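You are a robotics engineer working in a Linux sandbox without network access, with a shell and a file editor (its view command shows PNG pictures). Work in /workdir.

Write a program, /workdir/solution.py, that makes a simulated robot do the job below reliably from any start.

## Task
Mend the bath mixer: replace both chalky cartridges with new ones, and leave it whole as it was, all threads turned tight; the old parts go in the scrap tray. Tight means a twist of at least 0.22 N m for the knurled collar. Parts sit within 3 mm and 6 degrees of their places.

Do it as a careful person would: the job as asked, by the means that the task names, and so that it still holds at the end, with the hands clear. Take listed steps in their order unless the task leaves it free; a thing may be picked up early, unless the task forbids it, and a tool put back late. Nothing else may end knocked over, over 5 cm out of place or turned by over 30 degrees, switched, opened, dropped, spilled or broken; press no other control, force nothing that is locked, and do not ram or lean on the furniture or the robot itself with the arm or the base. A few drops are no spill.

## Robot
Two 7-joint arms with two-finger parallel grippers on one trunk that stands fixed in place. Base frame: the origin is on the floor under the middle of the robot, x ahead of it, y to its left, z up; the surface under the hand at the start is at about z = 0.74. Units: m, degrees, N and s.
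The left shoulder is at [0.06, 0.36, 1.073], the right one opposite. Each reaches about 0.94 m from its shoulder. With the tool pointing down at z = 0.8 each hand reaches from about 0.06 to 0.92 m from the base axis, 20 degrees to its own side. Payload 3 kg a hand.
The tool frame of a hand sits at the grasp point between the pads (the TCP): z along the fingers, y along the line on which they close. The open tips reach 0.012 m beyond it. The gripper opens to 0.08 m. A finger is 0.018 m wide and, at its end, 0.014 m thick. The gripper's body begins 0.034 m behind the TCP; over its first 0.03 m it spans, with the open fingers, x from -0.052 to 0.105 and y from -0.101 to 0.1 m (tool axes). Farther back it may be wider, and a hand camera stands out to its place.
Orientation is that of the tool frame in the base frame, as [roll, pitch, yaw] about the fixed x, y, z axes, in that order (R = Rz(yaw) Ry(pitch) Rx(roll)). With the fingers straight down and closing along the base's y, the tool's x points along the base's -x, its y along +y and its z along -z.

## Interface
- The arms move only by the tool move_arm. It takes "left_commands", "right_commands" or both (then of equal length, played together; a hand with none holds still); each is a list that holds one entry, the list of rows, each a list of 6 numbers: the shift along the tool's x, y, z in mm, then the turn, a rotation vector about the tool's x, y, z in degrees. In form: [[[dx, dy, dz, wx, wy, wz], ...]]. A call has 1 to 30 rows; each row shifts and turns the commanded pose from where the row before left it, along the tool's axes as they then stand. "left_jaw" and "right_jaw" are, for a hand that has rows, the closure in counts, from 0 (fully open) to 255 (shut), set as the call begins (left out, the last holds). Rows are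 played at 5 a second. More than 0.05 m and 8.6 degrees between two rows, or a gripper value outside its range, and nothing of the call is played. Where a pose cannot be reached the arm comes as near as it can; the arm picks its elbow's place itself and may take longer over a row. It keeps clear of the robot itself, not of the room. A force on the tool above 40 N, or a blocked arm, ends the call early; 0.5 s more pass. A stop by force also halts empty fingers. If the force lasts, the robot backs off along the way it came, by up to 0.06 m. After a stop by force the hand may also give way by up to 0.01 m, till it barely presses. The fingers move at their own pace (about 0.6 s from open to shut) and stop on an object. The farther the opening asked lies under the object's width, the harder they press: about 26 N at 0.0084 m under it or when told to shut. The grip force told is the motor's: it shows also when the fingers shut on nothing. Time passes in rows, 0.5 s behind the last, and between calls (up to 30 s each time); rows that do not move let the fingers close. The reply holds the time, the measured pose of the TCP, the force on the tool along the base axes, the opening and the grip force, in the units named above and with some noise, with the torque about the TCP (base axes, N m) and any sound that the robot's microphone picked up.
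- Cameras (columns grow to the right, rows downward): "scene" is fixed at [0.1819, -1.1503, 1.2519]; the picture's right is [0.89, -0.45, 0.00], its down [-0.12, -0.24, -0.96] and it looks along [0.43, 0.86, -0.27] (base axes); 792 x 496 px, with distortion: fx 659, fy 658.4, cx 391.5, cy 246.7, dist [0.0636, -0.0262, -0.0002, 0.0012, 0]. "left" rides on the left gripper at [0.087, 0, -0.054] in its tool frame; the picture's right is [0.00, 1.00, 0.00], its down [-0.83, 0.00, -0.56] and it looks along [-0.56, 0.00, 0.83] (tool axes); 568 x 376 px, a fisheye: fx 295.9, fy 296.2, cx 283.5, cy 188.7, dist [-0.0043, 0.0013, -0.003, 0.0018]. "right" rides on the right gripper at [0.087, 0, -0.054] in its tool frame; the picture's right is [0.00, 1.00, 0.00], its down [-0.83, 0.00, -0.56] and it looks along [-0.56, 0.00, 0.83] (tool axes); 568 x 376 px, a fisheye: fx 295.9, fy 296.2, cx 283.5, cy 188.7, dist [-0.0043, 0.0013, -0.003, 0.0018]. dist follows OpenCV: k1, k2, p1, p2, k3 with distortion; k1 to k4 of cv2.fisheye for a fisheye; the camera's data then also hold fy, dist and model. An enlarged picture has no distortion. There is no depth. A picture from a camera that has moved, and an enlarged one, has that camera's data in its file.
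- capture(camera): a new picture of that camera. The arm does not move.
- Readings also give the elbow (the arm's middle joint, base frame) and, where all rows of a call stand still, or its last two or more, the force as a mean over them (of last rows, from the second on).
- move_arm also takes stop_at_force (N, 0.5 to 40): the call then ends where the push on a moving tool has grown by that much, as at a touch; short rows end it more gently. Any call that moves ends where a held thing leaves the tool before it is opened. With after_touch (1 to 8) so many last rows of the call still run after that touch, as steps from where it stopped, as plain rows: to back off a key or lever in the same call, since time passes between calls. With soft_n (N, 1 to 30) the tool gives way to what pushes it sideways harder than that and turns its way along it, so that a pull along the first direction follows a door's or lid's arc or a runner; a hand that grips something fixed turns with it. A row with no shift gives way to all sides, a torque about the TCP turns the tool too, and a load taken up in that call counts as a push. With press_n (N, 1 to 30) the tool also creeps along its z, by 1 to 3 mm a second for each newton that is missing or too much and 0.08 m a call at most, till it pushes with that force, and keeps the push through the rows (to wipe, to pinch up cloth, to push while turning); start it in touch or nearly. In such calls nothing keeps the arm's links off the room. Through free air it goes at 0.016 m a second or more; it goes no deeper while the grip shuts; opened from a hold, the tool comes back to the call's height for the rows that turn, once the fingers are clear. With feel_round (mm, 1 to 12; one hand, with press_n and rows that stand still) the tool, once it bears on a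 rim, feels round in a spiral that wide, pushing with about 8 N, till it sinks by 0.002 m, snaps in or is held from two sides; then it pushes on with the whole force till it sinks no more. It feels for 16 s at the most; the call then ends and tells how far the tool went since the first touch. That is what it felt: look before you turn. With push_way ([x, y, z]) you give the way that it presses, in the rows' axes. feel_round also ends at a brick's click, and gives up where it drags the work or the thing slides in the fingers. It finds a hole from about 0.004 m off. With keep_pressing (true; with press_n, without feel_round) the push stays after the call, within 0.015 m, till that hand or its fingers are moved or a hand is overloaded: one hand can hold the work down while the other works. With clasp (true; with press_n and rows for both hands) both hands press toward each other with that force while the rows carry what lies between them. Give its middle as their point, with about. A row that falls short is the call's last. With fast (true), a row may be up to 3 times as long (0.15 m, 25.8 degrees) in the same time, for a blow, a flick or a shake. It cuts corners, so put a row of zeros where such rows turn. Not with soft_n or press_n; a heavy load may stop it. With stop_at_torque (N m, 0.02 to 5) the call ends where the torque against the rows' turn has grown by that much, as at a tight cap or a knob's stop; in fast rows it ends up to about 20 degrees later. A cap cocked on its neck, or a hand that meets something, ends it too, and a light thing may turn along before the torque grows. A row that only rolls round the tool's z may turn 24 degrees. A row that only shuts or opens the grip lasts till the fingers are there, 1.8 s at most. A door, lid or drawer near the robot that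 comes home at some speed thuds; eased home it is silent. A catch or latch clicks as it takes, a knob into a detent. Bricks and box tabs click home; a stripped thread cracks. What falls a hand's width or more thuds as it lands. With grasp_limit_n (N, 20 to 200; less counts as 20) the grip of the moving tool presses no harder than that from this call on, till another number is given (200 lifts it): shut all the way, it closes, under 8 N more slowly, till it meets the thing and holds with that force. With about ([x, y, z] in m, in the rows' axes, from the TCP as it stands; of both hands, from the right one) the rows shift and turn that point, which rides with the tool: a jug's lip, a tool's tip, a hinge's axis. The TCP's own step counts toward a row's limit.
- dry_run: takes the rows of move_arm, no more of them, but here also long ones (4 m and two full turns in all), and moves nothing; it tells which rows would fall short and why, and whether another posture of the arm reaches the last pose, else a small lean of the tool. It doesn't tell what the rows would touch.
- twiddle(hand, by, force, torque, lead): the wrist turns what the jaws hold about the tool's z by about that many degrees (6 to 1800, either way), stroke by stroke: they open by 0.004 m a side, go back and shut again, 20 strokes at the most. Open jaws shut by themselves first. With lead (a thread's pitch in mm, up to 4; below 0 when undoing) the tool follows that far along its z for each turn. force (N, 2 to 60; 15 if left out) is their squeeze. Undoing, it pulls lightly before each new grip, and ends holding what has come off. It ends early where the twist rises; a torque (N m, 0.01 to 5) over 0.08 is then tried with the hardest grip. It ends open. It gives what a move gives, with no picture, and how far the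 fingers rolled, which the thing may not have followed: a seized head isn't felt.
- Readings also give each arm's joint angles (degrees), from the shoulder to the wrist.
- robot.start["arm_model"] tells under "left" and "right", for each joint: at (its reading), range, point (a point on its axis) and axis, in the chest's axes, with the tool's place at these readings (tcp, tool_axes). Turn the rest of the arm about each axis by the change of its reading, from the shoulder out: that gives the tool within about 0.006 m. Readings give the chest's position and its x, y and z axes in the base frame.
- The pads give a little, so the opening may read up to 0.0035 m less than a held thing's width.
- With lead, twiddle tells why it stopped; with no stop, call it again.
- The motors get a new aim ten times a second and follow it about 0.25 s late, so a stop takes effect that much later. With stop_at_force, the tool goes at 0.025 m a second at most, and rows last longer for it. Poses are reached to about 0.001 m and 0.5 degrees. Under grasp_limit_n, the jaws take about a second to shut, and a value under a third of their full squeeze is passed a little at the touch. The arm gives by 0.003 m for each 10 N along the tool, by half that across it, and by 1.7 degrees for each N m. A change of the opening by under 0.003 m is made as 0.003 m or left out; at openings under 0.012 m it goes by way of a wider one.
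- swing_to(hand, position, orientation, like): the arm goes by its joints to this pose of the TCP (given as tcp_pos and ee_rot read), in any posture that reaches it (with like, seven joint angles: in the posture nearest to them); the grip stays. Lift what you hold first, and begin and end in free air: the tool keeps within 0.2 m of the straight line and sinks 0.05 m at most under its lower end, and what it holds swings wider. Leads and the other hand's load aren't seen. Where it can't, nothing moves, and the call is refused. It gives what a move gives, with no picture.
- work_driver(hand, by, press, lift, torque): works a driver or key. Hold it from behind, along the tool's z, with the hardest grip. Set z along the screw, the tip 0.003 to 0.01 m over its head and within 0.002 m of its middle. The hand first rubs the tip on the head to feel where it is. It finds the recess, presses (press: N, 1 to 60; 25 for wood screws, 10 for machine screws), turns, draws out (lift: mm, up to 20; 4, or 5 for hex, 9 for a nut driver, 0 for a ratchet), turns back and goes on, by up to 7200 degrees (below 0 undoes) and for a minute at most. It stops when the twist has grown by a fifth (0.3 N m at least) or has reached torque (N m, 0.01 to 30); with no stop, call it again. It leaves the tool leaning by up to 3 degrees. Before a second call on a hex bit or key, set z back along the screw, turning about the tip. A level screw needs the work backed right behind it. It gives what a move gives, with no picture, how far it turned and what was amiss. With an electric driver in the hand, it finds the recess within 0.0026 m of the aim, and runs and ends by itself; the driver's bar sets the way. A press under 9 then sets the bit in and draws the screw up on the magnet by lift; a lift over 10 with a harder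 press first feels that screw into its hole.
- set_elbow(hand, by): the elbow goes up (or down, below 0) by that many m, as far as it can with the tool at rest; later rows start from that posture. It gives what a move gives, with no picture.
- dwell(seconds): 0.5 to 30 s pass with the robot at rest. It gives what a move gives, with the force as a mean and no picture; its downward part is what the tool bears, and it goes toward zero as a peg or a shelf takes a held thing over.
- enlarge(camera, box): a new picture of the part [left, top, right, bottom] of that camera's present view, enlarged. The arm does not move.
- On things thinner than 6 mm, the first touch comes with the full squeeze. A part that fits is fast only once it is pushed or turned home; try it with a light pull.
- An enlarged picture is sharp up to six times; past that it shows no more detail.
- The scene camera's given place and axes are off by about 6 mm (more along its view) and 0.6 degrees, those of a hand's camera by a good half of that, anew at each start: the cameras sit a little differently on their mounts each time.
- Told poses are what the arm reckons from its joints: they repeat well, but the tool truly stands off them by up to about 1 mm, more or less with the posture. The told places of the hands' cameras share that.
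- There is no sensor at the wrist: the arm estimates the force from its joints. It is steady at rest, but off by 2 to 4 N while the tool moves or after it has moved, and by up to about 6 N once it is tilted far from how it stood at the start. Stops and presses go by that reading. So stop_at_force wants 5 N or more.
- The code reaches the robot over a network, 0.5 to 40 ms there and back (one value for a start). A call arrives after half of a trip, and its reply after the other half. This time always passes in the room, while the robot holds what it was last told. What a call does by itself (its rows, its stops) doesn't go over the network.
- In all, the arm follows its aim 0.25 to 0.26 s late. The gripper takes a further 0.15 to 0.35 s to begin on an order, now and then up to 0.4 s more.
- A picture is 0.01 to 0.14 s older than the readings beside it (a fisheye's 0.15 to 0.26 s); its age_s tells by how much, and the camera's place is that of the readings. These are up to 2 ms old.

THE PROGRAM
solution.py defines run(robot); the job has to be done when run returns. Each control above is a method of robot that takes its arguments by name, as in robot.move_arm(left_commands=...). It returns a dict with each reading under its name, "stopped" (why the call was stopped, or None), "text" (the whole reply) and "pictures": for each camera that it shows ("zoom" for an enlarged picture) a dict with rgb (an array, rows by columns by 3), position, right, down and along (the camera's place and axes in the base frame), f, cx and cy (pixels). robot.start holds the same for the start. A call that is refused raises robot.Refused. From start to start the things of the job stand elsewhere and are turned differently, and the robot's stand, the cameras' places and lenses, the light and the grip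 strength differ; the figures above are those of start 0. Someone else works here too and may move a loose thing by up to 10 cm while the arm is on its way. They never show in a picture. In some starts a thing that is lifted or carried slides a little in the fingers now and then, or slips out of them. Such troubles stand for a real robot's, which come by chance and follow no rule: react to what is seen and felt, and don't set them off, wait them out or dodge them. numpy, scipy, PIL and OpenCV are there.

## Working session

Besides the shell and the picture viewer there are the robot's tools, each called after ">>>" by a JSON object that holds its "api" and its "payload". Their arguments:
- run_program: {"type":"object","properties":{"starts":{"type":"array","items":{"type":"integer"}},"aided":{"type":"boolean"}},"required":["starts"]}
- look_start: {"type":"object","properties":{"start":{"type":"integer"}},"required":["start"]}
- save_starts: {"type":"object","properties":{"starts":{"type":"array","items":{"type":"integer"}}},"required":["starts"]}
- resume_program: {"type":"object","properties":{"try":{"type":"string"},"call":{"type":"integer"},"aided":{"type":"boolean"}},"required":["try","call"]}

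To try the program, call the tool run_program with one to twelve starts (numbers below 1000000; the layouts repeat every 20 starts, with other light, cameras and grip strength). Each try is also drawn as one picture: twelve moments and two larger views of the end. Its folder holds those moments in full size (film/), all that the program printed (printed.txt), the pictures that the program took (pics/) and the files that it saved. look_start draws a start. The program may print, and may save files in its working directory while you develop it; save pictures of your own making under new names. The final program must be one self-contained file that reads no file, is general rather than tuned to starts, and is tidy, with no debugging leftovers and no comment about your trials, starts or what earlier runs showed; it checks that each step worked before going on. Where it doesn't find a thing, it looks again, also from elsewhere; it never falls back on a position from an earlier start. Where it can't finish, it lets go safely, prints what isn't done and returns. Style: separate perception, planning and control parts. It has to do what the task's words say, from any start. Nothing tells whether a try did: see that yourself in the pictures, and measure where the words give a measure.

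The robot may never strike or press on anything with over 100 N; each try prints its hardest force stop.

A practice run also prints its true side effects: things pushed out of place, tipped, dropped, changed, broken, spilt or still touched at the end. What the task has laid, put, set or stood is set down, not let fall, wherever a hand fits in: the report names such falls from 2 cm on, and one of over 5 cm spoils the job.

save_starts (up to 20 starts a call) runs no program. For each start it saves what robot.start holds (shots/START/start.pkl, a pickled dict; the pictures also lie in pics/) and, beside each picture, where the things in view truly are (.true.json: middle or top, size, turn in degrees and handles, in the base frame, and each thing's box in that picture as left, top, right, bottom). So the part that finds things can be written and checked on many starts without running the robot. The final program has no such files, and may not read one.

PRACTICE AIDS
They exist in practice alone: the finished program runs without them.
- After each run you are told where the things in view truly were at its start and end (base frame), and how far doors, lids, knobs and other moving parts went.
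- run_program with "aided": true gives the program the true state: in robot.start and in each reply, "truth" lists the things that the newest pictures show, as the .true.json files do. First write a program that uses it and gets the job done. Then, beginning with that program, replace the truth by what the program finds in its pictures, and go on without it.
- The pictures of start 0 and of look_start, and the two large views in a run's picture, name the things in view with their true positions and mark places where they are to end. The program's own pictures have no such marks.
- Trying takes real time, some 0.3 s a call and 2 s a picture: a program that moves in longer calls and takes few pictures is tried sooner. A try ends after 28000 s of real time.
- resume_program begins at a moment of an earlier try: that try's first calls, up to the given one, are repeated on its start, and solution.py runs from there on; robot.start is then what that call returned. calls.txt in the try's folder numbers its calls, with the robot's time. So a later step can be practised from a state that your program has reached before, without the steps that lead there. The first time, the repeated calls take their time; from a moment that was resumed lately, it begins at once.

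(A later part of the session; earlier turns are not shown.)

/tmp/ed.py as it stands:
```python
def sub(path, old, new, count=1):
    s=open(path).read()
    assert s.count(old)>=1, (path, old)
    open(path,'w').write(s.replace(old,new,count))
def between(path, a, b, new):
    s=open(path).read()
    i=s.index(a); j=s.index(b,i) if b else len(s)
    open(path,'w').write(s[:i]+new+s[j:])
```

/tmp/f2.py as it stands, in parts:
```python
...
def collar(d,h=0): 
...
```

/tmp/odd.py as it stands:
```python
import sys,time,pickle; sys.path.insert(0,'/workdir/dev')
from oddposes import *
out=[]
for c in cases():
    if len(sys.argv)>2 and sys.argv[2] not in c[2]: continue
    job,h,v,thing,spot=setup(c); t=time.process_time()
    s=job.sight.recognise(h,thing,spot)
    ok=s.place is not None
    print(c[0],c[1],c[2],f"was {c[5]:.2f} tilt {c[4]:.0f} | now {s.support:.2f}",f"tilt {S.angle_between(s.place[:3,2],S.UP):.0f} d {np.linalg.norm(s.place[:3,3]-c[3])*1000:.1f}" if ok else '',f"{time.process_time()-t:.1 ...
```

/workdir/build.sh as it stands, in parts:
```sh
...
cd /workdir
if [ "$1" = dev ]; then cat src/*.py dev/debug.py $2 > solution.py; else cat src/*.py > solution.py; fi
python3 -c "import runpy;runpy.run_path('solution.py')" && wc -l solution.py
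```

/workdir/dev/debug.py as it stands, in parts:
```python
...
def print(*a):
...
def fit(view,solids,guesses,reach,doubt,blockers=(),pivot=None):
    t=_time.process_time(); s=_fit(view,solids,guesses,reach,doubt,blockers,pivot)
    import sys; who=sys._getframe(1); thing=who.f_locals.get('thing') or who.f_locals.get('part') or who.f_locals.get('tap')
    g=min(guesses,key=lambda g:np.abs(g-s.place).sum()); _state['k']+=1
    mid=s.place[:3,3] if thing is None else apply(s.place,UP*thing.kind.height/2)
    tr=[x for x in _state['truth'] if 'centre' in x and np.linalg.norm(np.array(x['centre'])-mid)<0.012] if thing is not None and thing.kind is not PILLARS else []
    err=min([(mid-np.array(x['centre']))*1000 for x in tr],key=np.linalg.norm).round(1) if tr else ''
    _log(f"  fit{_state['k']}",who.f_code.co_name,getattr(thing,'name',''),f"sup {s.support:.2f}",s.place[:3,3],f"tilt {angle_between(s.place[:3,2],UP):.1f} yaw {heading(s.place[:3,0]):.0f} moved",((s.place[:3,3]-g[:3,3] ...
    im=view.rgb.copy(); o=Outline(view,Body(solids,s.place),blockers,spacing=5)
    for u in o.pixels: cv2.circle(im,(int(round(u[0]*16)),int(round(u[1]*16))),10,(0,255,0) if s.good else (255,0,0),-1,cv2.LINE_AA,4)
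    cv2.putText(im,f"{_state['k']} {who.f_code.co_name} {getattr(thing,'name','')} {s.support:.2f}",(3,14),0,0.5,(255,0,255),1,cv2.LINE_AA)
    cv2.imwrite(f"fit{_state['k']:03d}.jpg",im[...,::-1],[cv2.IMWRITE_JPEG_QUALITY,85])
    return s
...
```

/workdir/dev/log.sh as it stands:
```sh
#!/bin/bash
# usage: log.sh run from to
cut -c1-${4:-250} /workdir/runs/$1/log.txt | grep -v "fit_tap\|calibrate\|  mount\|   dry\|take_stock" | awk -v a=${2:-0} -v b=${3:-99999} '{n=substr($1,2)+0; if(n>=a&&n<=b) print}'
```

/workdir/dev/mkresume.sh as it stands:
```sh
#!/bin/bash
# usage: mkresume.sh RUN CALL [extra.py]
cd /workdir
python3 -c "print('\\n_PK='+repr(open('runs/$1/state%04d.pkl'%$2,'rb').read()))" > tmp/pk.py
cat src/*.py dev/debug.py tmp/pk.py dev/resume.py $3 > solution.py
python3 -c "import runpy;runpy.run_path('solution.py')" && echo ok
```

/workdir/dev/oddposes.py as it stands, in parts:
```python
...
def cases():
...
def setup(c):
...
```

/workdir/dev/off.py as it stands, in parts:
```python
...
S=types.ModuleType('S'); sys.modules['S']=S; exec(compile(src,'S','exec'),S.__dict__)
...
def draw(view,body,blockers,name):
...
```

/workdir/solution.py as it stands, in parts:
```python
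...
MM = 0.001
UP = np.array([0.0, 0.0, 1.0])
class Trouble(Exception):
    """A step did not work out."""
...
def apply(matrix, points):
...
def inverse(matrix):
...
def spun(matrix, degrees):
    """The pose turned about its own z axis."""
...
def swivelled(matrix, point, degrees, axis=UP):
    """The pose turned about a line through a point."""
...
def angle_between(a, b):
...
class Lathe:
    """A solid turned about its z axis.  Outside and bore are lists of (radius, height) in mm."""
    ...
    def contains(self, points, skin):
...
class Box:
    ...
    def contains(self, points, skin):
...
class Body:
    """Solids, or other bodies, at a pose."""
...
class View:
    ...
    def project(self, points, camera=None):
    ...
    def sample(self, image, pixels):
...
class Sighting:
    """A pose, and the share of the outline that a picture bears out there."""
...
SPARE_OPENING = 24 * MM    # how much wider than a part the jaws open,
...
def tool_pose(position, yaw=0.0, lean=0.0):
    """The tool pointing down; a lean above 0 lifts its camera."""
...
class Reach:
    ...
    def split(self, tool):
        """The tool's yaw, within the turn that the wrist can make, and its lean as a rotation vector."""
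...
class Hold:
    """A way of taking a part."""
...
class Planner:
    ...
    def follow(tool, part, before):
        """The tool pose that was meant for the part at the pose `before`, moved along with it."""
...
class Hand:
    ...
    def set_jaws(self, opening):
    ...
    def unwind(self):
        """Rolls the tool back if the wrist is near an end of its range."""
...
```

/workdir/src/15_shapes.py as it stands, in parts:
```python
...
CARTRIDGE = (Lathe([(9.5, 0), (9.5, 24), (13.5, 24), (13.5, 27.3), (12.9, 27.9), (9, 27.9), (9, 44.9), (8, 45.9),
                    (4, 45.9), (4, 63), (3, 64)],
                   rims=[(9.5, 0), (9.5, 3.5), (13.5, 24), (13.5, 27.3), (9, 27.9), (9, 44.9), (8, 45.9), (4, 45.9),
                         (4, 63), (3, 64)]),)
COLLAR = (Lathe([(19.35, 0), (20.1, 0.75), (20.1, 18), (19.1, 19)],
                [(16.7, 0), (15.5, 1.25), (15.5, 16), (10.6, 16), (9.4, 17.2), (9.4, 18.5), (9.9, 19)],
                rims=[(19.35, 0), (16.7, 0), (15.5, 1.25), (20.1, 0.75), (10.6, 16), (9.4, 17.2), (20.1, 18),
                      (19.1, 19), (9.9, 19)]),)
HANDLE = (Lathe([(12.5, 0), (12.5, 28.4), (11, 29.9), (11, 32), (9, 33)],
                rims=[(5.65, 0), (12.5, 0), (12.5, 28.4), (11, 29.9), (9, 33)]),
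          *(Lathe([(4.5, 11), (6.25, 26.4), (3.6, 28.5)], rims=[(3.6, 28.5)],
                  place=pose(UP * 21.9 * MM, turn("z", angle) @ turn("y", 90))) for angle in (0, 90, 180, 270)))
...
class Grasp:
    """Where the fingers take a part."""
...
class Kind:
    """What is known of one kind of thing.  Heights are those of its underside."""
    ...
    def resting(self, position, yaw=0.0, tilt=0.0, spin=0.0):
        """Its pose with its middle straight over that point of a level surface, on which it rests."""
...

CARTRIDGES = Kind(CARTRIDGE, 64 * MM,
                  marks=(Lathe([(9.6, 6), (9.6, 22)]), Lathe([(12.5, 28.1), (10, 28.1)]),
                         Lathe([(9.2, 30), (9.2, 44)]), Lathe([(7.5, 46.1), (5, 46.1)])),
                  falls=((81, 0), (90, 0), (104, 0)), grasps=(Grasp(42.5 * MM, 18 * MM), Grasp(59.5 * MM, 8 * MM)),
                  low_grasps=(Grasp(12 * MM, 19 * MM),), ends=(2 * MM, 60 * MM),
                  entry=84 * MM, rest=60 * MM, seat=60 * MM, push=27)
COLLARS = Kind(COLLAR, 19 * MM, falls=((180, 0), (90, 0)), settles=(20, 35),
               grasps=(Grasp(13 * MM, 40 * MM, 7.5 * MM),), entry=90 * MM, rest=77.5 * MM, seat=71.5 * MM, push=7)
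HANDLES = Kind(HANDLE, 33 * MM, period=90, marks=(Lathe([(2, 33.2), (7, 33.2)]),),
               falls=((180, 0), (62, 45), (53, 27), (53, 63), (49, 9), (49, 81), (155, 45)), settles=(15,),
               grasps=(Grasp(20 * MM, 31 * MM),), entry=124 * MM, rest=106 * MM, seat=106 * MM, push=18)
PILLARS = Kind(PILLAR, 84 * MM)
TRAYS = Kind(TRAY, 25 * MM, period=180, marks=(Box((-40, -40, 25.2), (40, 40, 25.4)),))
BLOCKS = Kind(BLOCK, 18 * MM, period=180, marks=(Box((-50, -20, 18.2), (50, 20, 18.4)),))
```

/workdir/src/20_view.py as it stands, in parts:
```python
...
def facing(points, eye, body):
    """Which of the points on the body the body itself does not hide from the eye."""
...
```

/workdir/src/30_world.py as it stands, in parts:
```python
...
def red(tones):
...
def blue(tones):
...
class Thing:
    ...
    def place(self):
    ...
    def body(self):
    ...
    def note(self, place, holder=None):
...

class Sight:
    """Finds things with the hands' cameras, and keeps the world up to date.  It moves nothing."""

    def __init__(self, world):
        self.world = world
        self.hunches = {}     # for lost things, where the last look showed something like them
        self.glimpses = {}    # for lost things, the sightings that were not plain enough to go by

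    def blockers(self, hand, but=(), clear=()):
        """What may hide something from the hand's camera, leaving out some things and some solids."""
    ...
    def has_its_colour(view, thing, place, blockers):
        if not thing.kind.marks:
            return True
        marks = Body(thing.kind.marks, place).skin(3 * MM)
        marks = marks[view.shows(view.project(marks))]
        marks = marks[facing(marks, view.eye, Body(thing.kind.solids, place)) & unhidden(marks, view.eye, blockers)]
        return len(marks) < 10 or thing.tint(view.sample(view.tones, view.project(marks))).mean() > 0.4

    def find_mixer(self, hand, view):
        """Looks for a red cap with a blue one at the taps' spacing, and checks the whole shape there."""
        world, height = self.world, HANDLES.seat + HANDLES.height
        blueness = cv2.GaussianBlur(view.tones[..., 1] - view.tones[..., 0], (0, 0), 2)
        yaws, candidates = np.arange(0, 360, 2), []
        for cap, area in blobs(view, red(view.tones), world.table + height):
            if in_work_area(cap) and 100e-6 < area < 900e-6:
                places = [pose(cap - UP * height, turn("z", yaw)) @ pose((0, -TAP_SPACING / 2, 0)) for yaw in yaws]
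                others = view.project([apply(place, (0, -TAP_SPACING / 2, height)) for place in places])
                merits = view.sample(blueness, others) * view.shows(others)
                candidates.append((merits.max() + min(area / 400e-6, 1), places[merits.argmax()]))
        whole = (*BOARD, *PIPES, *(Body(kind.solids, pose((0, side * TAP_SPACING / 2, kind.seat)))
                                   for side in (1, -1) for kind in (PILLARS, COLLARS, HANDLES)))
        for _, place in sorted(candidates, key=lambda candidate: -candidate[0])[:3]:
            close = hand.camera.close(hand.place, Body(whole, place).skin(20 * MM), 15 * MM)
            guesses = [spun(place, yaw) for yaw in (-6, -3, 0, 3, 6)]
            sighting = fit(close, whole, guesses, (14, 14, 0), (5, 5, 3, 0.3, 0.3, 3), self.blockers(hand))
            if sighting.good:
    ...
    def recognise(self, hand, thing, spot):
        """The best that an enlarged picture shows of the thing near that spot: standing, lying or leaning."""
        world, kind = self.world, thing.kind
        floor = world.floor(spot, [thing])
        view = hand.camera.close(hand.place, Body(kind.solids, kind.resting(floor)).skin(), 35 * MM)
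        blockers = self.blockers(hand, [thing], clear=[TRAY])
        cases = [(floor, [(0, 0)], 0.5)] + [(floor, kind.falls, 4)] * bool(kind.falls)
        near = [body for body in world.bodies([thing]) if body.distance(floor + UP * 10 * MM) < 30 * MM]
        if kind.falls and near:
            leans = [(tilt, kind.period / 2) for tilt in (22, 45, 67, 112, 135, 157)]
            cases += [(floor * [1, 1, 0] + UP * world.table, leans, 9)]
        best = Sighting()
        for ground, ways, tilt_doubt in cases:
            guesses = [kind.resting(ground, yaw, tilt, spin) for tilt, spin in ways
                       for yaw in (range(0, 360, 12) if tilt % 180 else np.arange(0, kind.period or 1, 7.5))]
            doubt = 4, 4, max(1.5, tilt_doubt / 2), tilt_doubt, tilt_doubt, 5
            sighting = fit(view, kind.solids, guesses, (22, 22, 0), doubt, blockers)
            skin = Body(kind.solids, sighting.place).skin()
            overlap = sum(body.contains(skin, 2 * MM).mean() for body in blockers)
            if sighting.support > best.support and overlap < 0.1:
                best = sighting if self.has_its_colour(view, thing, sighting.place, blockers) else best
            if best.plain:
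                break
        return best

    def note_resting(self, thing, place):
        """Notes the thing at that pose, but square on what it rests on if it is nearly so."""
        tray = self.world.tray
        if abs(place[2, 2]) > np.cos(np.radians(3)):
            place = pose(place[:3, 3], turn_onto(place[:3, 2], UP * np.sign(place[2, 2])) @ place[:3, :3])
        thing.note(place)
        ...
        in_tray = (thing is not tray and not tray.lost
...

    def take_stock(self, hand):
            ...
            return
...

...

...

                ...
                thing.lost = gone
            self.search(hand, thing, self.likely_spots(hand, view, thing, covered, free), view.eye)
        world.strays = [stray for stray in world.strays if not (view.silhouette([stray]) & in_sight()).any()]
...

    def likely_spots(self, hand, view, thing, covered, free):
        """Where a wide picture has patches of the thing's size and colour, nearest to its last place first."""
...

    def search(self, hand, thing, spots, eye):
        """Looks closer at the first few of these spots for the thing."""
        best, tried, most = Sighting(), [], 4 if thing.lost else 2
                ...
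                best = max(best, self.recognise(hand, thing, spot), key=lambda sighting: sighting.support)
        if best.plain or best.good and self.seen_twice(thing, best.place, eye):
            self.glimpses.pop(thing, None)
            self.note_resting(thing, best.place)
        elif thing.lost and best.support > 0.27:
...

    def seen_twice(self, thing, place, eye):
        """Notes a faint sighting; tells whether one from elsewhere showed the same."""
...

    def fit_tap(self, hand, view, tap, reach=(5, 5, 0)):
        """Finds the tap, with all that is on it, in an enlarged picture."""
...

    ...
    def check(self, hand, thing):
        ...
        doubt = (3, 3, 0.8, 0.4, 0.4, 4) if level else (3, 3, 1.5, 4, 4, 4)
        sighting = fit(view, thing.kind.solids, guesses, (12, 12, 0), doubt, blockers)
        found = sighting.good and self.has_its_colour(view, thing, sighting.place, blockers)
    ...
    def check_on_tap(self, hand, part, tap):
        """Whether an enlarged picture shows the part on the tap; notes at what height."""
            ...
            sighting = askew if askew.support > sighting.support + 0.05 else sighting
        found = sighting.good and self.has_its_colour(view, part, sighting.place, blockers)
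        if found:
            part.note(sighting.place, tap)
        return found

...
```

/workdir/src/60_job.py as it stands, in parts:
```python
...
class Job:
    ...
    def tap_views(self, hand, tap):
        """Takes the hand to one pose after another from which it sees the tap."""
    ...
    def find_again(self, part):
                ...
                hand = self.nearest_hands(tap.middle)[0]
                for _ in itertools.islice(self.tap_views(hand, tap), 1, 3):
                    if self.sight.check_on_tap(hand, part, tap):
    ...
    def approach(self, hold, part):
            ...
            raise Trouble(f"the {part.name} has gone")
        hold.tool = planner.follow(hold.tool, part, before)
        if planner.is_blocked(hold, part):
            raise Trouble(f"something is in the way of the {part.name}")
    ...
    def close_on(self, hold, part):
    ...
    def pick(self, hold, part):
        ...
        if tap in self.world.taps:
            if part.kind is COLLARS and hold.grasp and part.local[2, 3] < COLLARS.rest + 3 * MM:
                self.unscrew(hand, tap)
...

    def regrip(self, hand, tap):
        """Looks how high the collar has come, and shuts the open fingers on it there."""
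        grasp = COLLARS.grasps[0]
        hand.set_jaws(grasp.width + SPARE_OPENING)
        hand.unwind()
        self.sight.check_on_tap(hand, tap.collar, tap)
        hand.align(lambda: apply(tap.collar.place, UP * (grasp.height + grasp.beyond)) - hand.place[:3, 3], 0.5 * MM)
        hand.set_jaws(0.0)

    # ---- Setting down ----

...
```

View /workdir/tmp/a.png

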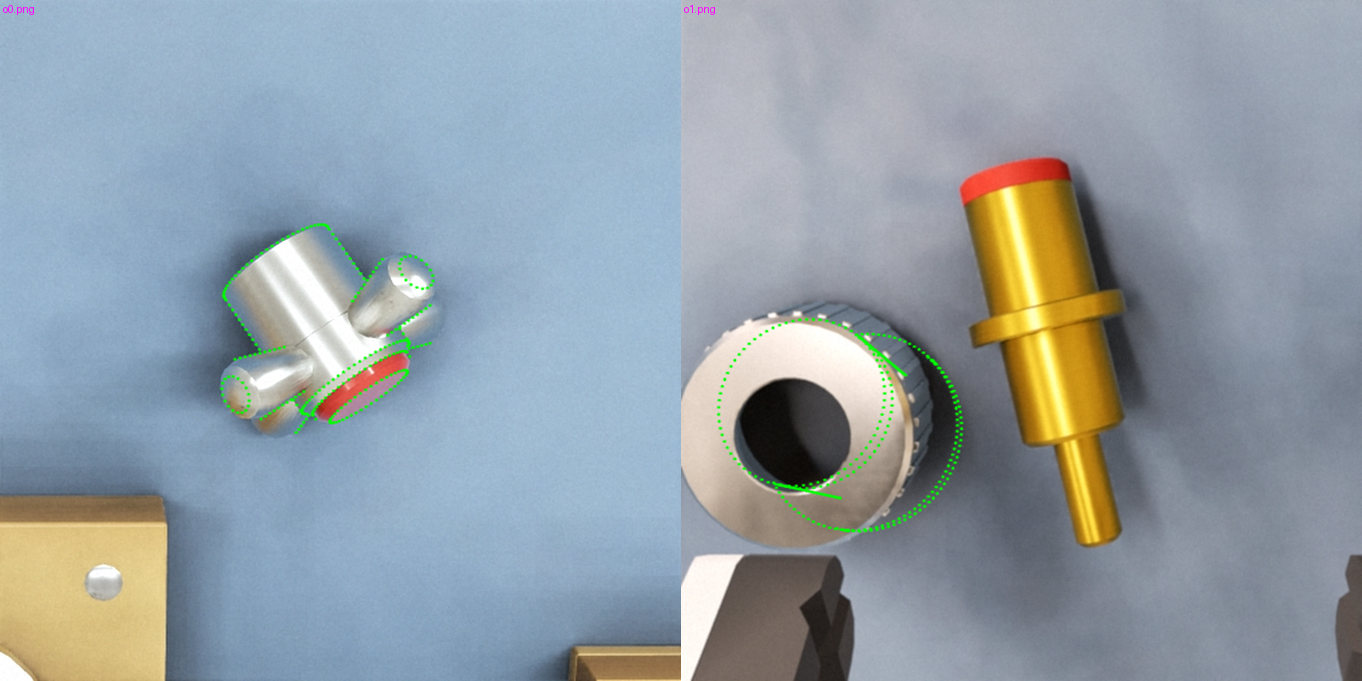

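```bash
cd /workdir && cat > /tmp/e2.py <<'EOF'
import sys; sys.path.insert(0,'/tmp')
from ed import *
p='src/15_shapes.py'
between(p,"CARTRIDGES = Kind(","PILLARS = Kind(",'''CARTRIDGES = Kind(CARTRIDGE, 64 * MM,
                  marks=(Lathe([(9.6, 6), (9.6, 22)]), Lathe([(12.5, 28.1), (10, 28.1)]),
                         Lathe([(9.2, 30), (9.2, 44)]), Lathe([(7.5, 46.1), (5, 46.1)])),
                  falls=((81, 0), (90, 0), (104, 0)),
                  grasps=(Grasp(42.5 * MM, 18 * MM), Grasp(59.5 * MM, 8 * MM)),
                  low_grasps=(Grasp(12 * MM, 19 * MM),), ends=(2 * MM, 60 * MM),
                  entry=84 * MM, rest=60 * MM, seat=60 * MM, push=27)
COLLARS = Kind(COLLAR, 19 * MM,
               falls=((180, 0), (90, 0)), settles=(20, 35),
               grasps=(Grasp(13 * MM, 40 * MM, 7.5 * MM),),
               entry=90 * MM, rest=77.5 * MM, seat=71.5 * MM, push=7)
HANDLES = Kind(HANDLE, 33 * MM, period=90,
               marks=(Lathe([(2, 33.2), (7, 33.2)]), Lathe([(11.2, 30.8), (11.2, 31.8)])),
               falls=((180, 0), (155, 45), (62, 45), (53, 27), (53, 63), (49, 9), (49, 81)), settles=(15,),
               grasps=(Grasp(20 * MM, 31 * MM),),
               entry=124 * MM, rest=106 * MM, seat=106 * MM, push=18)
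''')
p='src/30_world.py'
sub(p,'''        return len(marks) < 10 or thing.tint(view.sample(view.tones, view.project(marks))).mean() > 0.4
''','''        return len(marks) < 10 or thing.tint(view.sample(view.tones, view.project(marks))).mean() > 0.4

    def could_be(self, view, thing, place, blockers):
        """Whether the thing has its colour at that pose, and is not sunk into something else."""
        skin = Body(thing.kind.solids, place).skin()
        overlap = sum(body.contains(skin, 2 * MM).mean() for body in blockers)
        return overlap < 0.1 and self.has_its_colour(view, thing, place, blockers)

    def convinces(self, view, thing, sighting):
        """Whether a sighting is plain, or shows the same as a faint one from elsewhere; keeps it in mind if not."""
        if not sighting.good:
            return False
        ends, earlier = apply(sighting.place, np.outer([0, thing.kind.height], UP)), self.glimpses.pop(thing, [])
        if sighting.plain or any(np.linalg.norm(view.eye - eye) > 0.04 and np.abs(ends - other).max() < 7 * MM
                                 for eye, other in earlier):
            return True
        self.glimpses[thing] = [*earlier, (view.eye, ends)]
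        return False
''')
between(p,"        best = Sighting()\n        for ground, ways","    def note_resting",'''        best, around = Sighting(), np.arange(0, 360, min(12, 0.5 / kind.height))
        for ground, ways, tilt_doubt in cases:
            guesses = [kind.resting(ground, yaw, tilt, spin) for tilt, spin in ways
                       for yaw in (around if tilt % 180 else np.arange(0, kind.period or 1, 7.5))]
            doubt = 4, 4, max(1.5, tilt_doubt / 2), tilt_doubt, tilt_doubt, 5
            sighting = fit_resting(view, kind, guesses, 22, doubt, blockers)
            if sighting.support > best.support and self.could_be(view, thing, sighting.place, blockers):
                best = sighting
            if best.plain:
                break
        return best

''')
sub(p,'''class Sight:
''','''def fit_resting(view, kind, guesses, reach, doubt, blockers):
    """Fits a thing on a level surface; if it lies and does not show plainly, then again from round that fit."""
    first = fit(view, kind.solids, guesses, (reach, reach, 0), doubt, blockers)
    if first.plain or first.support < 0.3 or abs(first.place[2, 2]) > 0.97:
        return first
    middle = apply(first.place, UP * kind.height / 2)
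    guesses = [swivelled(spun(first.place, spin), middle, yaw) for spin in (-9, 0, 9) for yaw in (-5, 0, 5)]
    return max(first, fit(view, kind.solids, guesses, (3, 3, 0), doubt, blockers), key=lambda found: found.support)


class Sight:
''')
sub(p,"self.search(hand, thing, self.likely_spots(hand, view, thing, covered, free), view.eye)","self.search(hand, view, thing, self.likely_spots(hand, view, thing, covered, free))")
sub(p,"def search(self, hand, thing, spots, eye):\n        \"\"\"Looks closer at the first few of these spots for the thing.","def search(self, hand, view, thing, spots):\n        \"\"\"Looks closer for the thing at the first few of these spots of a wide picture.")
sub(p,'''        if best.plain or best.good and self.seen_twice(thing, best.place, eye):
            self.glimpses.pop(thing, None)
''','''        if self.convinces(view, thing, best):
''')
between(p,"    def seen_twice(","    def fit_tap(","")
sub(p,"sighting = fit(view, thing.kind.solids, guesses, (12, 12, 0), doubt, blockers)","sighting = fit_resting(view, thing.kind, guesses, 12, doubt, blockers)")
sub(p,'''        found = sighting.good and self.has_its_colour(view, part, sighting.place, blockers)
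        if found:
            part.note(sighting.place, tap)
''','''        on_top = apply(inverse(tap.place) @ sighting.place, UP * part.kind.height / 2)[2] > COLLARS.seat + 5 * MM
        found = sighting.good and on_top and self.could_be(view, part, sighting.place, blockers)
        found = found and (not part.lost or self.convinces(view, part, sighting))
        if found:
            part.note(sighting.place, tap)
''')
p='src/60_job.py'
sub(p,"itertools.islice(self.tap_views(hand, tap), 1, 3)","itertools.islice(self.tap_views(hand, tap), 1, 4)")
sub(p,'''        hold.tool = planner.follow(hold.tool, part, before)
''','''        if abs(part.tilt - angle_between(before[:3, 2], UP)) > 10:
            raise Trouble(f"the {part.name} is not as it seemed")
        hold.tool = planner.follow(hold.tool, part, before)
''')
sub(p,"if part.kind is COLLARS and hold.grasp and part.local[2, 3] < COLLARS.rest + 3 * MM:","if part.kind is COLLARS and hold.grasp and not part.lying and part.local[2, 3] < COLLARS.rest + 3 * MM:")
between(p,"    def regrip(","    # ---- Setting down",'''    def regrip(self, hand, tap):
        """Looks how high the collar has come, and shuts the open fingers on it there."""
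        grasp = COLLARS.grasps[0]
        hand.set_jaws(grasp.width + SPARE_OPENING)
        hand.unwind()
        self.sight.check_on_tap(hand, tap.collar, tap)
        tool = tool_pose(apply(tap.collar.place, UP * (grasp.height + grasp.beyond)), hand.reach.split(hand.place)[0])
        self.close_on(Hold(hand, tool, grasp, grasp.width + SPARE_OPENING), tap.collar)

''')
p='dev/debug.py'
sub(p,"who=sys._getframe(1); thing=","who=sys._getframe(1); who=who.f_back if who.f_code.co_name=='fit_resting' else who; thing=")
EOF
python3 /tmp/e2.py && ./build.sh && awk 'length>120' solution.py; python3 /tmp/odd.py x
```

```text
2209 solution.py
026_start1 290 old hot cartridge was 0.68 tilt 81 | now 0.68 tilt 81 d 0.2 6.8s
026_start13 336 new cartridge was 0.68 tilt 80 | now 0.69 tilt 80 d 0.1 5.7s
026_start13 1255 cold handle was 0.62 tilt 62 | now 0.62 tilt 62 d 0.1 9.5s
026_start13 1272 cold handle was 0.58 tilt 62 | now 0.60 tilt 62 d 0.2 10.1s
026_start14 310 old cold cartridge was 0.65 tilt 81 | now 0.65 tilt 81 d 3.6 5.0s
026_start14 391 old cold cartridge was 0.67 tilt 81 | now 0.65 tilt 81 d 0.4 7.6s
026_start15 556 hot handle was 0.60 tilt 61 | now 0.61 tilt 61 d 1.6 8.8s
026_start15 603 cold handle was 0.67 tilt 62 | now 0.67 tilt 62 d 0.1 10.4s
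026_start15 619 cold handle was 0.61 tilt 61 | now 0.62 tilt 61 d 0.5 10.6s
026_start15 650 cold handle was 0.68 tilt 61 | now 0.67 tilt 61 d 1.6 9.7s
026_start18 665 hot handle was 0.72 tilt 62 | now 0.72 tilt 63 d 0.1 4.9s
026_start18 694 hot handle was 0.71 tilt 61 | now 0.70 tilt 61 d 0.1 9.1s
026_start18 891 cold collar was 0.60 tilt 88 | now 0.00  4.6s
029_start2 307 hot collar was 0.58 tilt 21 | now 0.28 tilt 0 d 139.1 4.2s
029_start4 1915 old cold cartridge was 0.61 tilt 80 | now 0.60 tilt 80 d 6.4 5.8s
029_start4 1976 old cold cartridge was 0.68 tilt 80 | now 0.69 tilt 80 d 0.1 6.6s
029_start4 2003 old cold cartridge was 0.70 tilt 80 | now 0.70 tilt 80 d 0.1 7.3s
029_start4 2445 cold handle was 0.69 tilt 62 | now 0.66 tilt 62 d 0.7 9.9s
034_start46 455 hot handle was 0.25 tilt 58 | now 0.65 tilt 48 d 2.8 8.8s
034_start46 510 hot handle was 0.25 tilt 57 | now 0.58 tilt 49 d 5.9 9.1s
034_start46 521 hot handle was 0.27 tilt 58 | now 0.59 tilt 49 d 2.8 8.4s
034_start46 527 hot handle was 0.24 tilt 58 | now 0.61 tilt 48 d 7.0 8.3s
034_start46 539 hot handle was 0.31 tilt 59 | now 0.66 tilt 49 d 5.2 9.3s
034_start46 550 hot handle was 0.29 tilt 57 | now 0.00  3.7s
034_start46 572 hot handle was 0.26 tilt 60 | now 0.59 tilt 49 d 1.9 8.8s
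034_start46 579 hot handle was 0.31 tilt 55 | now 0.00  3.9s
034_start46 654 hot handle was 0.25 tilt 58 | now 0.58 tilt 49 d 5.7 8.7s
034_start46 671 hot handle was 0.25 tilt 60 | now 0.60 tilt 48 d 7.8 8.4s
034_start46 722 hot handle was 0.29 tilt 58 | now 0.24 tilt 65 d 38.9 4.1s
034_start47 138 cold handle was 0.61 tilt 62 | now 0.61 tilt 63 d 9.4 8.7s
034_start47 164 hot handle was 0.61 tilt 63 | now 0.61 tilt 63 d 8.4 8.1s
034_start50 254 old cold cartridge was 0.70 tilt 81 | now 0.69 tilt 81 d 0.1 6.7s
034_start50 275 old cold cartridge was 0.69 tilt 81 | now 0.71 tilt 81 d 0.3 6.5s
034_start50 310 old cold cartridge was 0.71 tilt 81 | now 0.71 tilt 81 d 0.1 7.1s
034_start50 332 old hot cartridge was 0.62 tilt 82 | now 0.62 tilt 82 d 0.1 6.3s
034_start50 359 old hot cartridge was 0.69 tilt 80 | now 0.69 tilt 80 d 0.1 7.3s
034_start50 648 hot handle was 0.60 tilt 62 | now 0.00  9.0s
034_start50 681 hot handle was 0.69 tilt 61 | now 0.69 tilt 61 d 2.2 9.4s
034_start50 803 cold handle was 0.67 tilt 62 | now 0.67 tilt 62 d 0.1 9.4s
034_start51 284 old cold cartridge was 0.71 tilt 105 | now 0.76 tilt 105 d 0.5 6.6s
034_start51 322 old cold cartridge was 0.67 tilt 81 | now 0.67 tilt 81 d 0.5 7.6s
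034_start51 459 new cartridge was 0.64 tilt 81 | now 0.64 tilt 81 d 5.3 7.2s
```

```bash
cd /workdir && cat > /tmp/odd4.py <<'EOF'
import sys,time,pickle; sys.path.insert(0,'/workdir/dev')
from oddposes import *
cs=[c for c in cases() if (c[0],c[1]) in [('034_start50',648),('034_start46',550),('034_start46',579),('034_start46',722),('034_start47',138),('034_start46',527),('026_start15',650)]]
_fit=S.fit
for i,c in enumerate(cs):
    job,h,v,thing,spot=setup(c); got=[]
    def f(*a,**k):
        s=_fit(*a,**k); got.append(s); return s
    S.fit=f
    s=job.sight.recognise(h,thing,spot); S.fit=_fit
    bl=job.sight.blockers(h,[thing],clear=[S.TRAY])
    s=max(got,key=lambda s:s.support)
    r=[]
    for m in thing.kind.marks:
        marks = S.Body((m,), s.place).skin(3 * S.MM)
        marks = marks[S.facing(marks, v.eye, S.Body(thing.kind.solids, s.place))]
        t=v.sample(v.tones,v.project(marks)); r.append((len(marks),S.red(t).sum(),S.blue(t).sum()))
    print(c[:3],round(s.support,2),np.array(r).tolist())
    draw(v,S.Body(thing.kind.solids,s.place),bl,f'tmp/o{i}.png')
EOF
python3 /tmp/odd4.py; python3 dev/mont.py 4 0.7 tmp/o[0-6].png
```

```text
('026_start15', 650, 'cold handle') 0.67 [[31, 0, 31], [29, 0, 15]]
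('034_start46', 527, 'hot handle') 0.61 [[31, 31, 0], [36, 17, 0]]
('034_start46', 550, 'hot handle') 0.17 [[31, 0, 0], [37, 6, 0]]
('034_start46', 579, 'hot handle') 0.23 [[31, 0, 2], [36, 0, 0]]
('034_start46', 722, 'hot handle') 0.24 [[31, 31, 0], [40, 6, 2]]
('034_start47', 138, 'cold handle') 0.61 [[31, 0, 31], [36, 0, 33]]
('034_start50', 648, 'hot handle') 0.6 [[31, 0, 0], [27, 16, 0]]
```

View /workdir/tmp/a.png

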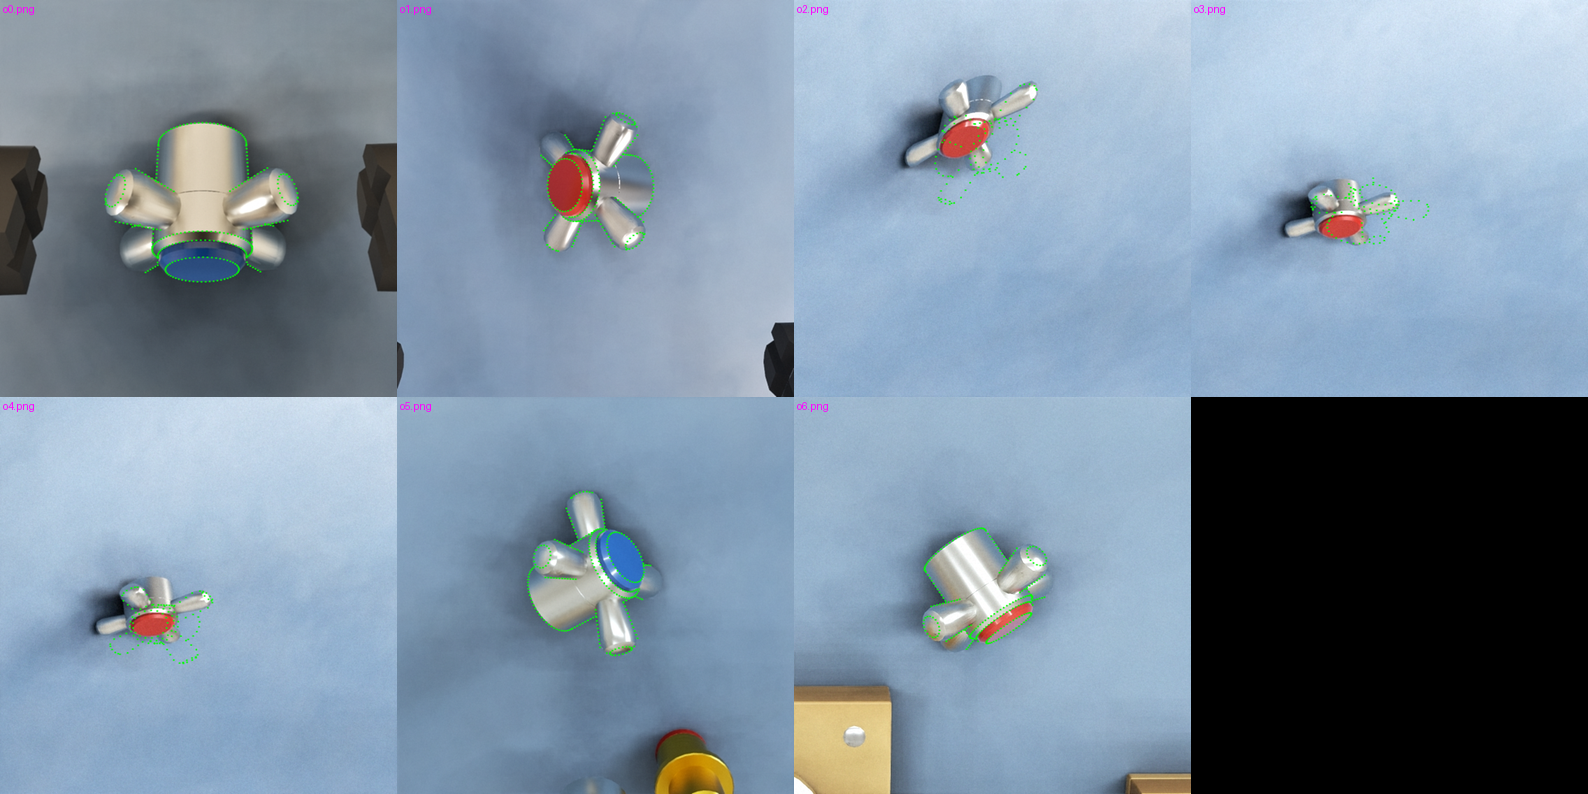

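```bash
cd /workdir && python3 - <<'EOF'
import sys; sys.path.insert(0,'/tmp')
from ed import *
sub('src/15_shapes.py',"marks=(Lathe([(2, 33.2), (7, 33.2)]), Lathe([(11.2, 30.8), (11.2, 31.8)])),","marks=(Lathe([(2, 33.2), (7, 33.2)]),),")
EOF
tail -5 exp/drops.py > exp/notight.py; cat exp/notight.py; ls runs/034_start43/state* | head -20 | tr '\n' ' '; dev/mkresume.sh 034_start43 232 exp/notight.py
```

```text
def _tighten(self,tap): tap.tight=True
Job.tighten=_tighten
Tap.bears.__defaults__=(None,)
_bears=Tap.bears
Tap.bears=lambda s,part,highest=None: _bears(s,part,highest or (part.kind.rest+2*MM if part else None))
runs/034_start43/state0079.pkl runs/034_start43/state0105.pkl runs/034_start43/state0137.pkl runs/034_start43/state0191.pkl runs/034_start43/state0232.pkl runs/034_start43/state0240.pkl runs/034_start43/state0340.pkl runs/034_start43/state0347.pkl runs/034_start43/state0354.pkl runs/034_start43/state0361.pkl runs/034_start43/state0368.pkl runs/034_start43/state0375.pkl runs/034_start43/state0380.pkl runs/034_start43/state0388.pkl runs/034_start43/state0392.pkl runs/034_start43/state0400.pkl runs/034_start43/state0408.pkl runs/034_start43/state0415.pkl runs/034_start43/state0422.pkl runs/034_start43/state0429.pkl ok
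```

>>> {"api": "resume_program", "payload": {"try": "034_start43", "call": 232, "aided": true}}

```text
start 43: the program ran to its end; ended at 1036 s after 208 calls; force stops 0; side effects: none; picture: runs/035_start43/film.png
truly, at the start (base frame, m): brass cartridge middle [0.714, 0.154, 0.772], turned 75.0 degrees; hot tap handle middle [0.68, 0.045, 0.863], turned -90.0 degrees; brass cartridge middle [0.559, 0.096, 0.772], turned -28.0 degrees; cold tap handle middle [0.68, -0.105, 0.863], turned -90.0 degrees; knurled collar middle [0.68, 0.045, 0.821], turned -90.0 degrees; knurled collar middle [0.68, -0.105, 0.821], turned -90.0 degrees; chalky cartridge middle [0.68, 0.045, 0.832], turned -90.0 degrees; chalky cartridge middle [0.68, -0.105, 0.832], turned -90.0 degrees; scrap tray top [0.563, -0.213, 0.744], turned -70.0 degrees; scrap tray middle [0.563, -0.213, 0.752], turned -70.0 degrees; spares block middle [0.69, 0.24, 0.749], turned -90.0 degrees
truly, at the end (base frame, m): 
Taking stock, as the old cold cartridge did not get to its place.
Taking stock, as the old cold cartridge did not get to its place.
Taking stock, as the old cold cartridge did not get to its place.
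The old hot cartridge is not in the scrap tray.
The hot tap has no new cartridge in its place.
The hot tap has no collar in its place.
The hot tap has no handle
```

```bash
cd /workdir && dev/log.sh 035_start43 0 9999 230 | head -120
```

```text
[2 t589] plan ['old cold cartridge']
[2 t589] PRINT Trying again, as no hand finds a way to move the old cold cartridge.
[2 t589] find_again ['old cold cartridge']
[10 t607]   fit2 check_on_tap old cold cartridge sup 0.68 [ 0.6806 -0.1051  0.8005] tilt 0.2 yaw -0 moved [ 0.   0.1 -9.9] err  0.4s
[10 t607] plan ['old cold cartridge']
[10 t607] PRINT Trying again, as no hand finds a way to move the old cold cartridge.
[10 t607] find_again ['old cold cartridge']
[17 t623]   fit4 check_on_tap old cold cartridge sup 0.67 [ 0.6806 -0.1051  0.801 ] tilt 0.3 yaw -0 moved [-0.   0.2 -9.5] err  0.4s
[17 t623] plan ['old cold cartridge']
[17 t623] PRINT Trying again, as no hand finds a way to move the old cold cartridge.
[17 t623] find_again ['old cold cartridge']
[24 t637]   fit6 check_on_tap old cold cartridge sup 0.67 [ 0.6805 -0.1052  0.8007] tilt 0.2 yaw -0 moved [ 0.   0.2 -9.9] err  0.4s
[24 t637] plan ['old cold cartridge']
[24 t637] PRINT Trying again, as no hand finds a way to move the old cold cartridge.
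[24 t637] find_again ['old cold cartridge']
[31 t652]   fit8 check_on_tap old cold cartridge sup 0.67 [ 0.6805 -0.1053  0.8006] tilt 0.2 yaw -0 moved [ 0.   0.1 -9.8] err  0.4s
[31 t652] plan ['old cold cartridge']
[31 t652] PRINT Trying again, as no hand finds a way to move the old cold cartridge.
[31 t652] find_again ['old cold cartridge']
[38 t668]   fit10 check_on_tap old cold cartridge sup 0.67 [ 0.6805 -0.1056  0.8007] tilt 0.2 yaw -0 moved [ 0.1  0.2 -9.9] err  0.4s
[38 t668] plan ['old cold cartridge']
[38 t668] PRINT Trying again, as no hand finds a way to move the old cold cartridge.
[38 t668] find_again ['old cold cartridge']
[45 t683]   fit12 check_on_tap old cold cartridge sup 0.68 [ 0.6807 -0.1052  0.8007] tilt 0.3 yaw -0 moved [ 0.   0.1 -9.7] err  0.4s
[45 t683] plan ['old cold cartridge']
[45 t683] PRINT Trying again, as no hand finds a way to move the old cold cartridge.
[45 t683] find_again ['old cold cartridge']
[52 t698]   fit14 check_on_tap old cold cartridge sup 0.69 [ 0.6804 -0.1053  0.8006] tilt 0.2 yaw -0 moved [-0.   0.1 -9.7] err  0.4s
[52 t698] plan ['old cold cartridge']
[52 t698] PRINT Trying again, as no hand finds a way to move the old cold cartridge.
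[52 t698] find_again ['old cold cartridge']
[59 t712]   fit16 check_on_tap old cold cartridge sup 0.68 [ 0.6805 -0.1052  0.8009] tilt 0.3 yaw -0 moved [-0.   0.1 -9.6] err  0.4s
[59 t712] plan ['old cold cartridge']
[59 t712] PRINT Trying again, as no hand finds a way to move the old cold cartridge.
[59 t712] find_again ['old cold cartridge']
[66 t727]   fit18 check_on_tap old cold cartridge sup 0.69 [ 0.6809 -0.1051  0.8007] tilt 0.3 yaw -0 moved [ 0.   0.2 -9.7] err  0.3s
[66 t727] plan ['old cold cartridge']
[66 t727] PRINT Trying again, as no hand finds a way to move the old cold cartridge.
[66 t727] PRINT Taking stock, as the old cold cartridge did not get to its place.
[66 t727] find_again ['old cold cartridge']
[73 t741]   fit20 check_on_tap old cold cartridge sup 0.69 [ 0.6805 -0.1052  0.8008] tilt 0.3 yaw -0 moved [-0.   0.1 -9.5] err  0.4s
[73 t741] plan ['old cold cartridge']
[73 t741] PRINT Trying again, as no hand finds a way to move the old cold cartridge.
[73 t741] find_again ['old cold cartridge']
[80 t756]   fit22 check_on_tap old cold cartridge sup 0.69 [ 0.6808 -0.1053  0.8007] tilt 0.3 yaw -0 moved [ 0.   0.2 -9.7] err  0.4s
[80 t756] plan ['old cold cartridge']
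[80 t756] PRINT Trying again, as no hand finds a way to move the old cold cartridge.
[80 t756] find_again ['old cold cartridge']
[87 t771]   fit24 check_on_tap old cold cartridge sup 0.67 [ 0.6806 -0.1051  0.8006] tilt 0.3 yaw -0 moved [-0.   0.1 -9.7] err  0.4s
[87 t771] plan ['old cold cartridge']
[87 t771] PRINT Trying again, as no hand finds a way to move the old cold cartridge.
[87 t771] find_again ['old cold cartridge']
[94 t786]   fit26 check_on_tap old cold cartridge sup 0.69 [ 0.6808 -0.1052  0.8006] tilt 0.3 yaw -0 moved [ 0.   0.1 -9.8] err  0.4s
[94 t786] plan ['old cold cartridge']
[94 t786] PRINT Trying again, as no hand finds a way to move the old cold cartridge.
[94 t786] find_again ['old cold cartridge']
[101 t800]   fit28 check_on_tap old cold cartridge sup 0.67 [ 0.6804 -0.1051  0.8004] tilt 0.2 yaw -0 moved [ 0.   0.1 -9.9] err  0.4s
[101 t800] plan ['old cold cartridge']
[101 t800] PRINT Trying again, as no hand finds a way to move the old cold cartridge.
[101 t800] find_again ['old cold cartridge']
[108 t815]   fit30 check_on_tap old cold cartridge sup 0.68 [ 0.6804 -0.1052  0.8008] tilt 0.3 yaw -0 moved [-0.   0.1 -9.8] err  0.4s
[108 t815] plan ['old cold cartridge']
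[108 t815] PRINT Trying again, as no hand finds a way to move the old cold cartridge.
[108 t815] find_again ['old cold cartridge']
[115 t831]   fit32 check_on_tap old cold cartridge sup 0.69 [ 0.6806 -0.1053  0.8007] tilt 0.2 yaw -0 moved [ 0.   0.2 -9.8] err  0.4s
[115 t831] plan ['old cold cartridge']
[115 t831] PRINT Trying again, as no hand finds a way to move the old cold cartridge.
[115 t831] find_again ['old cold cartridge']
[122 t845]   fit34 check_on_tap old cold cartridge sup 0.68 [ 0.6804 -0.1052  0.8007] tilt 0.2 yaw -0 moved [-0.   0.1 -9.6] err  0.4s
[122 t845] plan ['old cold cartridge']
[122 t845] PRINT Trying again, as no hand finds a way to move the old cold cartridge.
[122 t845] find_again ['old cold cartridge']
[129 t860]   fit36 check_on_tap old cold cartridge sup 0.68 [ 0.6803 -0.1052  0.8008] tilt 0.3 yaw -0 moved [-0.   0.2 -9.5] err  0.4s
[129 t860] plan ['old cold cartridge']
[129 t860] PRINT Trying again, as no hand finds a way to move the old cold cartridge.
[129 t860] find_again ['old cold cartridge']
[136 t874]   fit38 check_on_tap old cold cartridge sup 0.68 [ 0.6805 -0.1054  0.8005] tilt 0.3 yaw -0 moved [-0.   0.1 -9.8] err  0.4s
[136 t874] plan ['old cold cartridge']
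[136 t874] PRINT Trying again, as no hand finds a way to move the old cold cartridge.
[136 t874] PRINT Taking stock, as the old cold cartridge did not get to its place.
[136 t874] find_again ['old cold cartridge']
[143 t888]   fit40 check_on_tap old cold cartridge sup 0.68 [ 0.6805 -0.1053  0.8007] tilt 0.2 yaw -0 moved [ 0.   0.2 -9.7] err  0.4s
[143 t888] plan ['old cold cartridge']
[143 t888] PRINT Trying again, as no hand finds a way to move the old cold cartridge.
[143 t888] find_again ['old cold cartridge']
[150 t903]   fit42 check_on_tap old cold cartridge sup 0.68 [ 0.6803 -0.1053  0.8007] tilt 0.2 yaw -0 moved [ 0.   0.2 -9.8] err  0.4s
[150 t903] plan ['old cold cartridge']
[150 t903] PRINT Trying again, as no hand finds a way to move the old cold cartridge.
[150 t903] find_again ['old cold cartridge']
[157 t918]   fit44 check_on_tap old cold cartridge sup 0.68 [ 0.6807 -0.1054  0.8004] tilt 0.2 yaw -0 moved [ 0.   0.1 -9.8] err  0.4s
[157 t918] plan ['old cold cartridge']
[157 t918] PRINT Trying again, as no hand finds a way to move the old cold cartridge.
[157 t918] find_again ['old cold cartridge']
[164 t933]   fit46 check_on_tap old cold cartridge sup 0.68 [ 0.6807 -0.1054  0.8005] tilt 0.3 yaw -0 moved [  0.    0.1 -10. ] err  0.4s
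[164 t933] plan ['old cold cartridge']
[164 t933] PRINT Trying again, as no hand finds a way to move the old cold cartridge.
[164 t933] find_again ['old cold cartridge']
[171 t947]   fit48 check_on_tap old cold cartridge sup 0.68 [ 0.6803 -0.1052  0.8009] tilt 0.3 yaw -0 moved [-0.   0.2 -9.5] err  0.4s
[171 t947] plan ['old cold cartridge']
[171 t947] PRINT Trying again, as no hand finds a way to move the old cold cartridge.
[171 t947] find_again ['old cold cartridge']
[178 t962]   fit50 check_on_tap old cold cartridge sup 0.68 [ 0.6802 -0.1052  0.8006] tilt 0.2 yaw -0 moved [ 0.   0.2 -9.7] err  0.4s
[178 t962] plan ['old cold cartridge']
[178 t962] PRINT Trying again, as no hand finds a way to move the old cold cartridge.
[178 t962] find_again ['old cold cartridge']
[185 t977]   fit52 check_on_tap old cold cartridge sup 0.66 [ 0.6805 -0.1049  0.7999] tilt 0.2 yaw -0 moved [  0.1   0.1 -10.3] err  0.4s
[185 t977] plan ['old cold cartridge']
[185 t977] PRINT Trying again, as no hand finds a way to move the old cold cartridge.
[185 t977] find_again ['old cold cartridge']
[192 t992]   fit54 check_on_tap old cold cartridge sup 0.68 [ 0.68   -0.1054  0.8   ] tilt 0.2 yaw -0 moved [  0.    0.1 -10.2] err  0.4s
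[192 t992] plan ['old cold cartridge']
[192 t992] PRINT Trying again, as no hand finds a way to move the old cold cartridge.
[192 t992] find_again ['old cold cartridge']
[199 t1007]   fit56 check_on_tap old cold cartridge sup 0.68 [ 0.6806 -0.1051  0.8008] tilt 0.2 yaw -0 moved [-0.1  0.2 -9.6] err  0.4s
[199 t1007] plan ['old cold cartridge']
[199 t1007] PRINT Trying again, as no hand finds a way to move the old cold cartridge.
[199 t1007] find_again ['old cold cartridge']
[206 t1023]   fit58 check_on_tap old cold cartridge sup 0.69 [ 0.6806 -0.1052  0.8007] tilt 0.3 yaw -0 moved [ 0.   0.2 -9.9] err  0.4s
[206 t1023] plan ['old cold cartridge']
[206 t1023] PRINT Trying again, as no hand finds a way to move the old cold cartridge.
```

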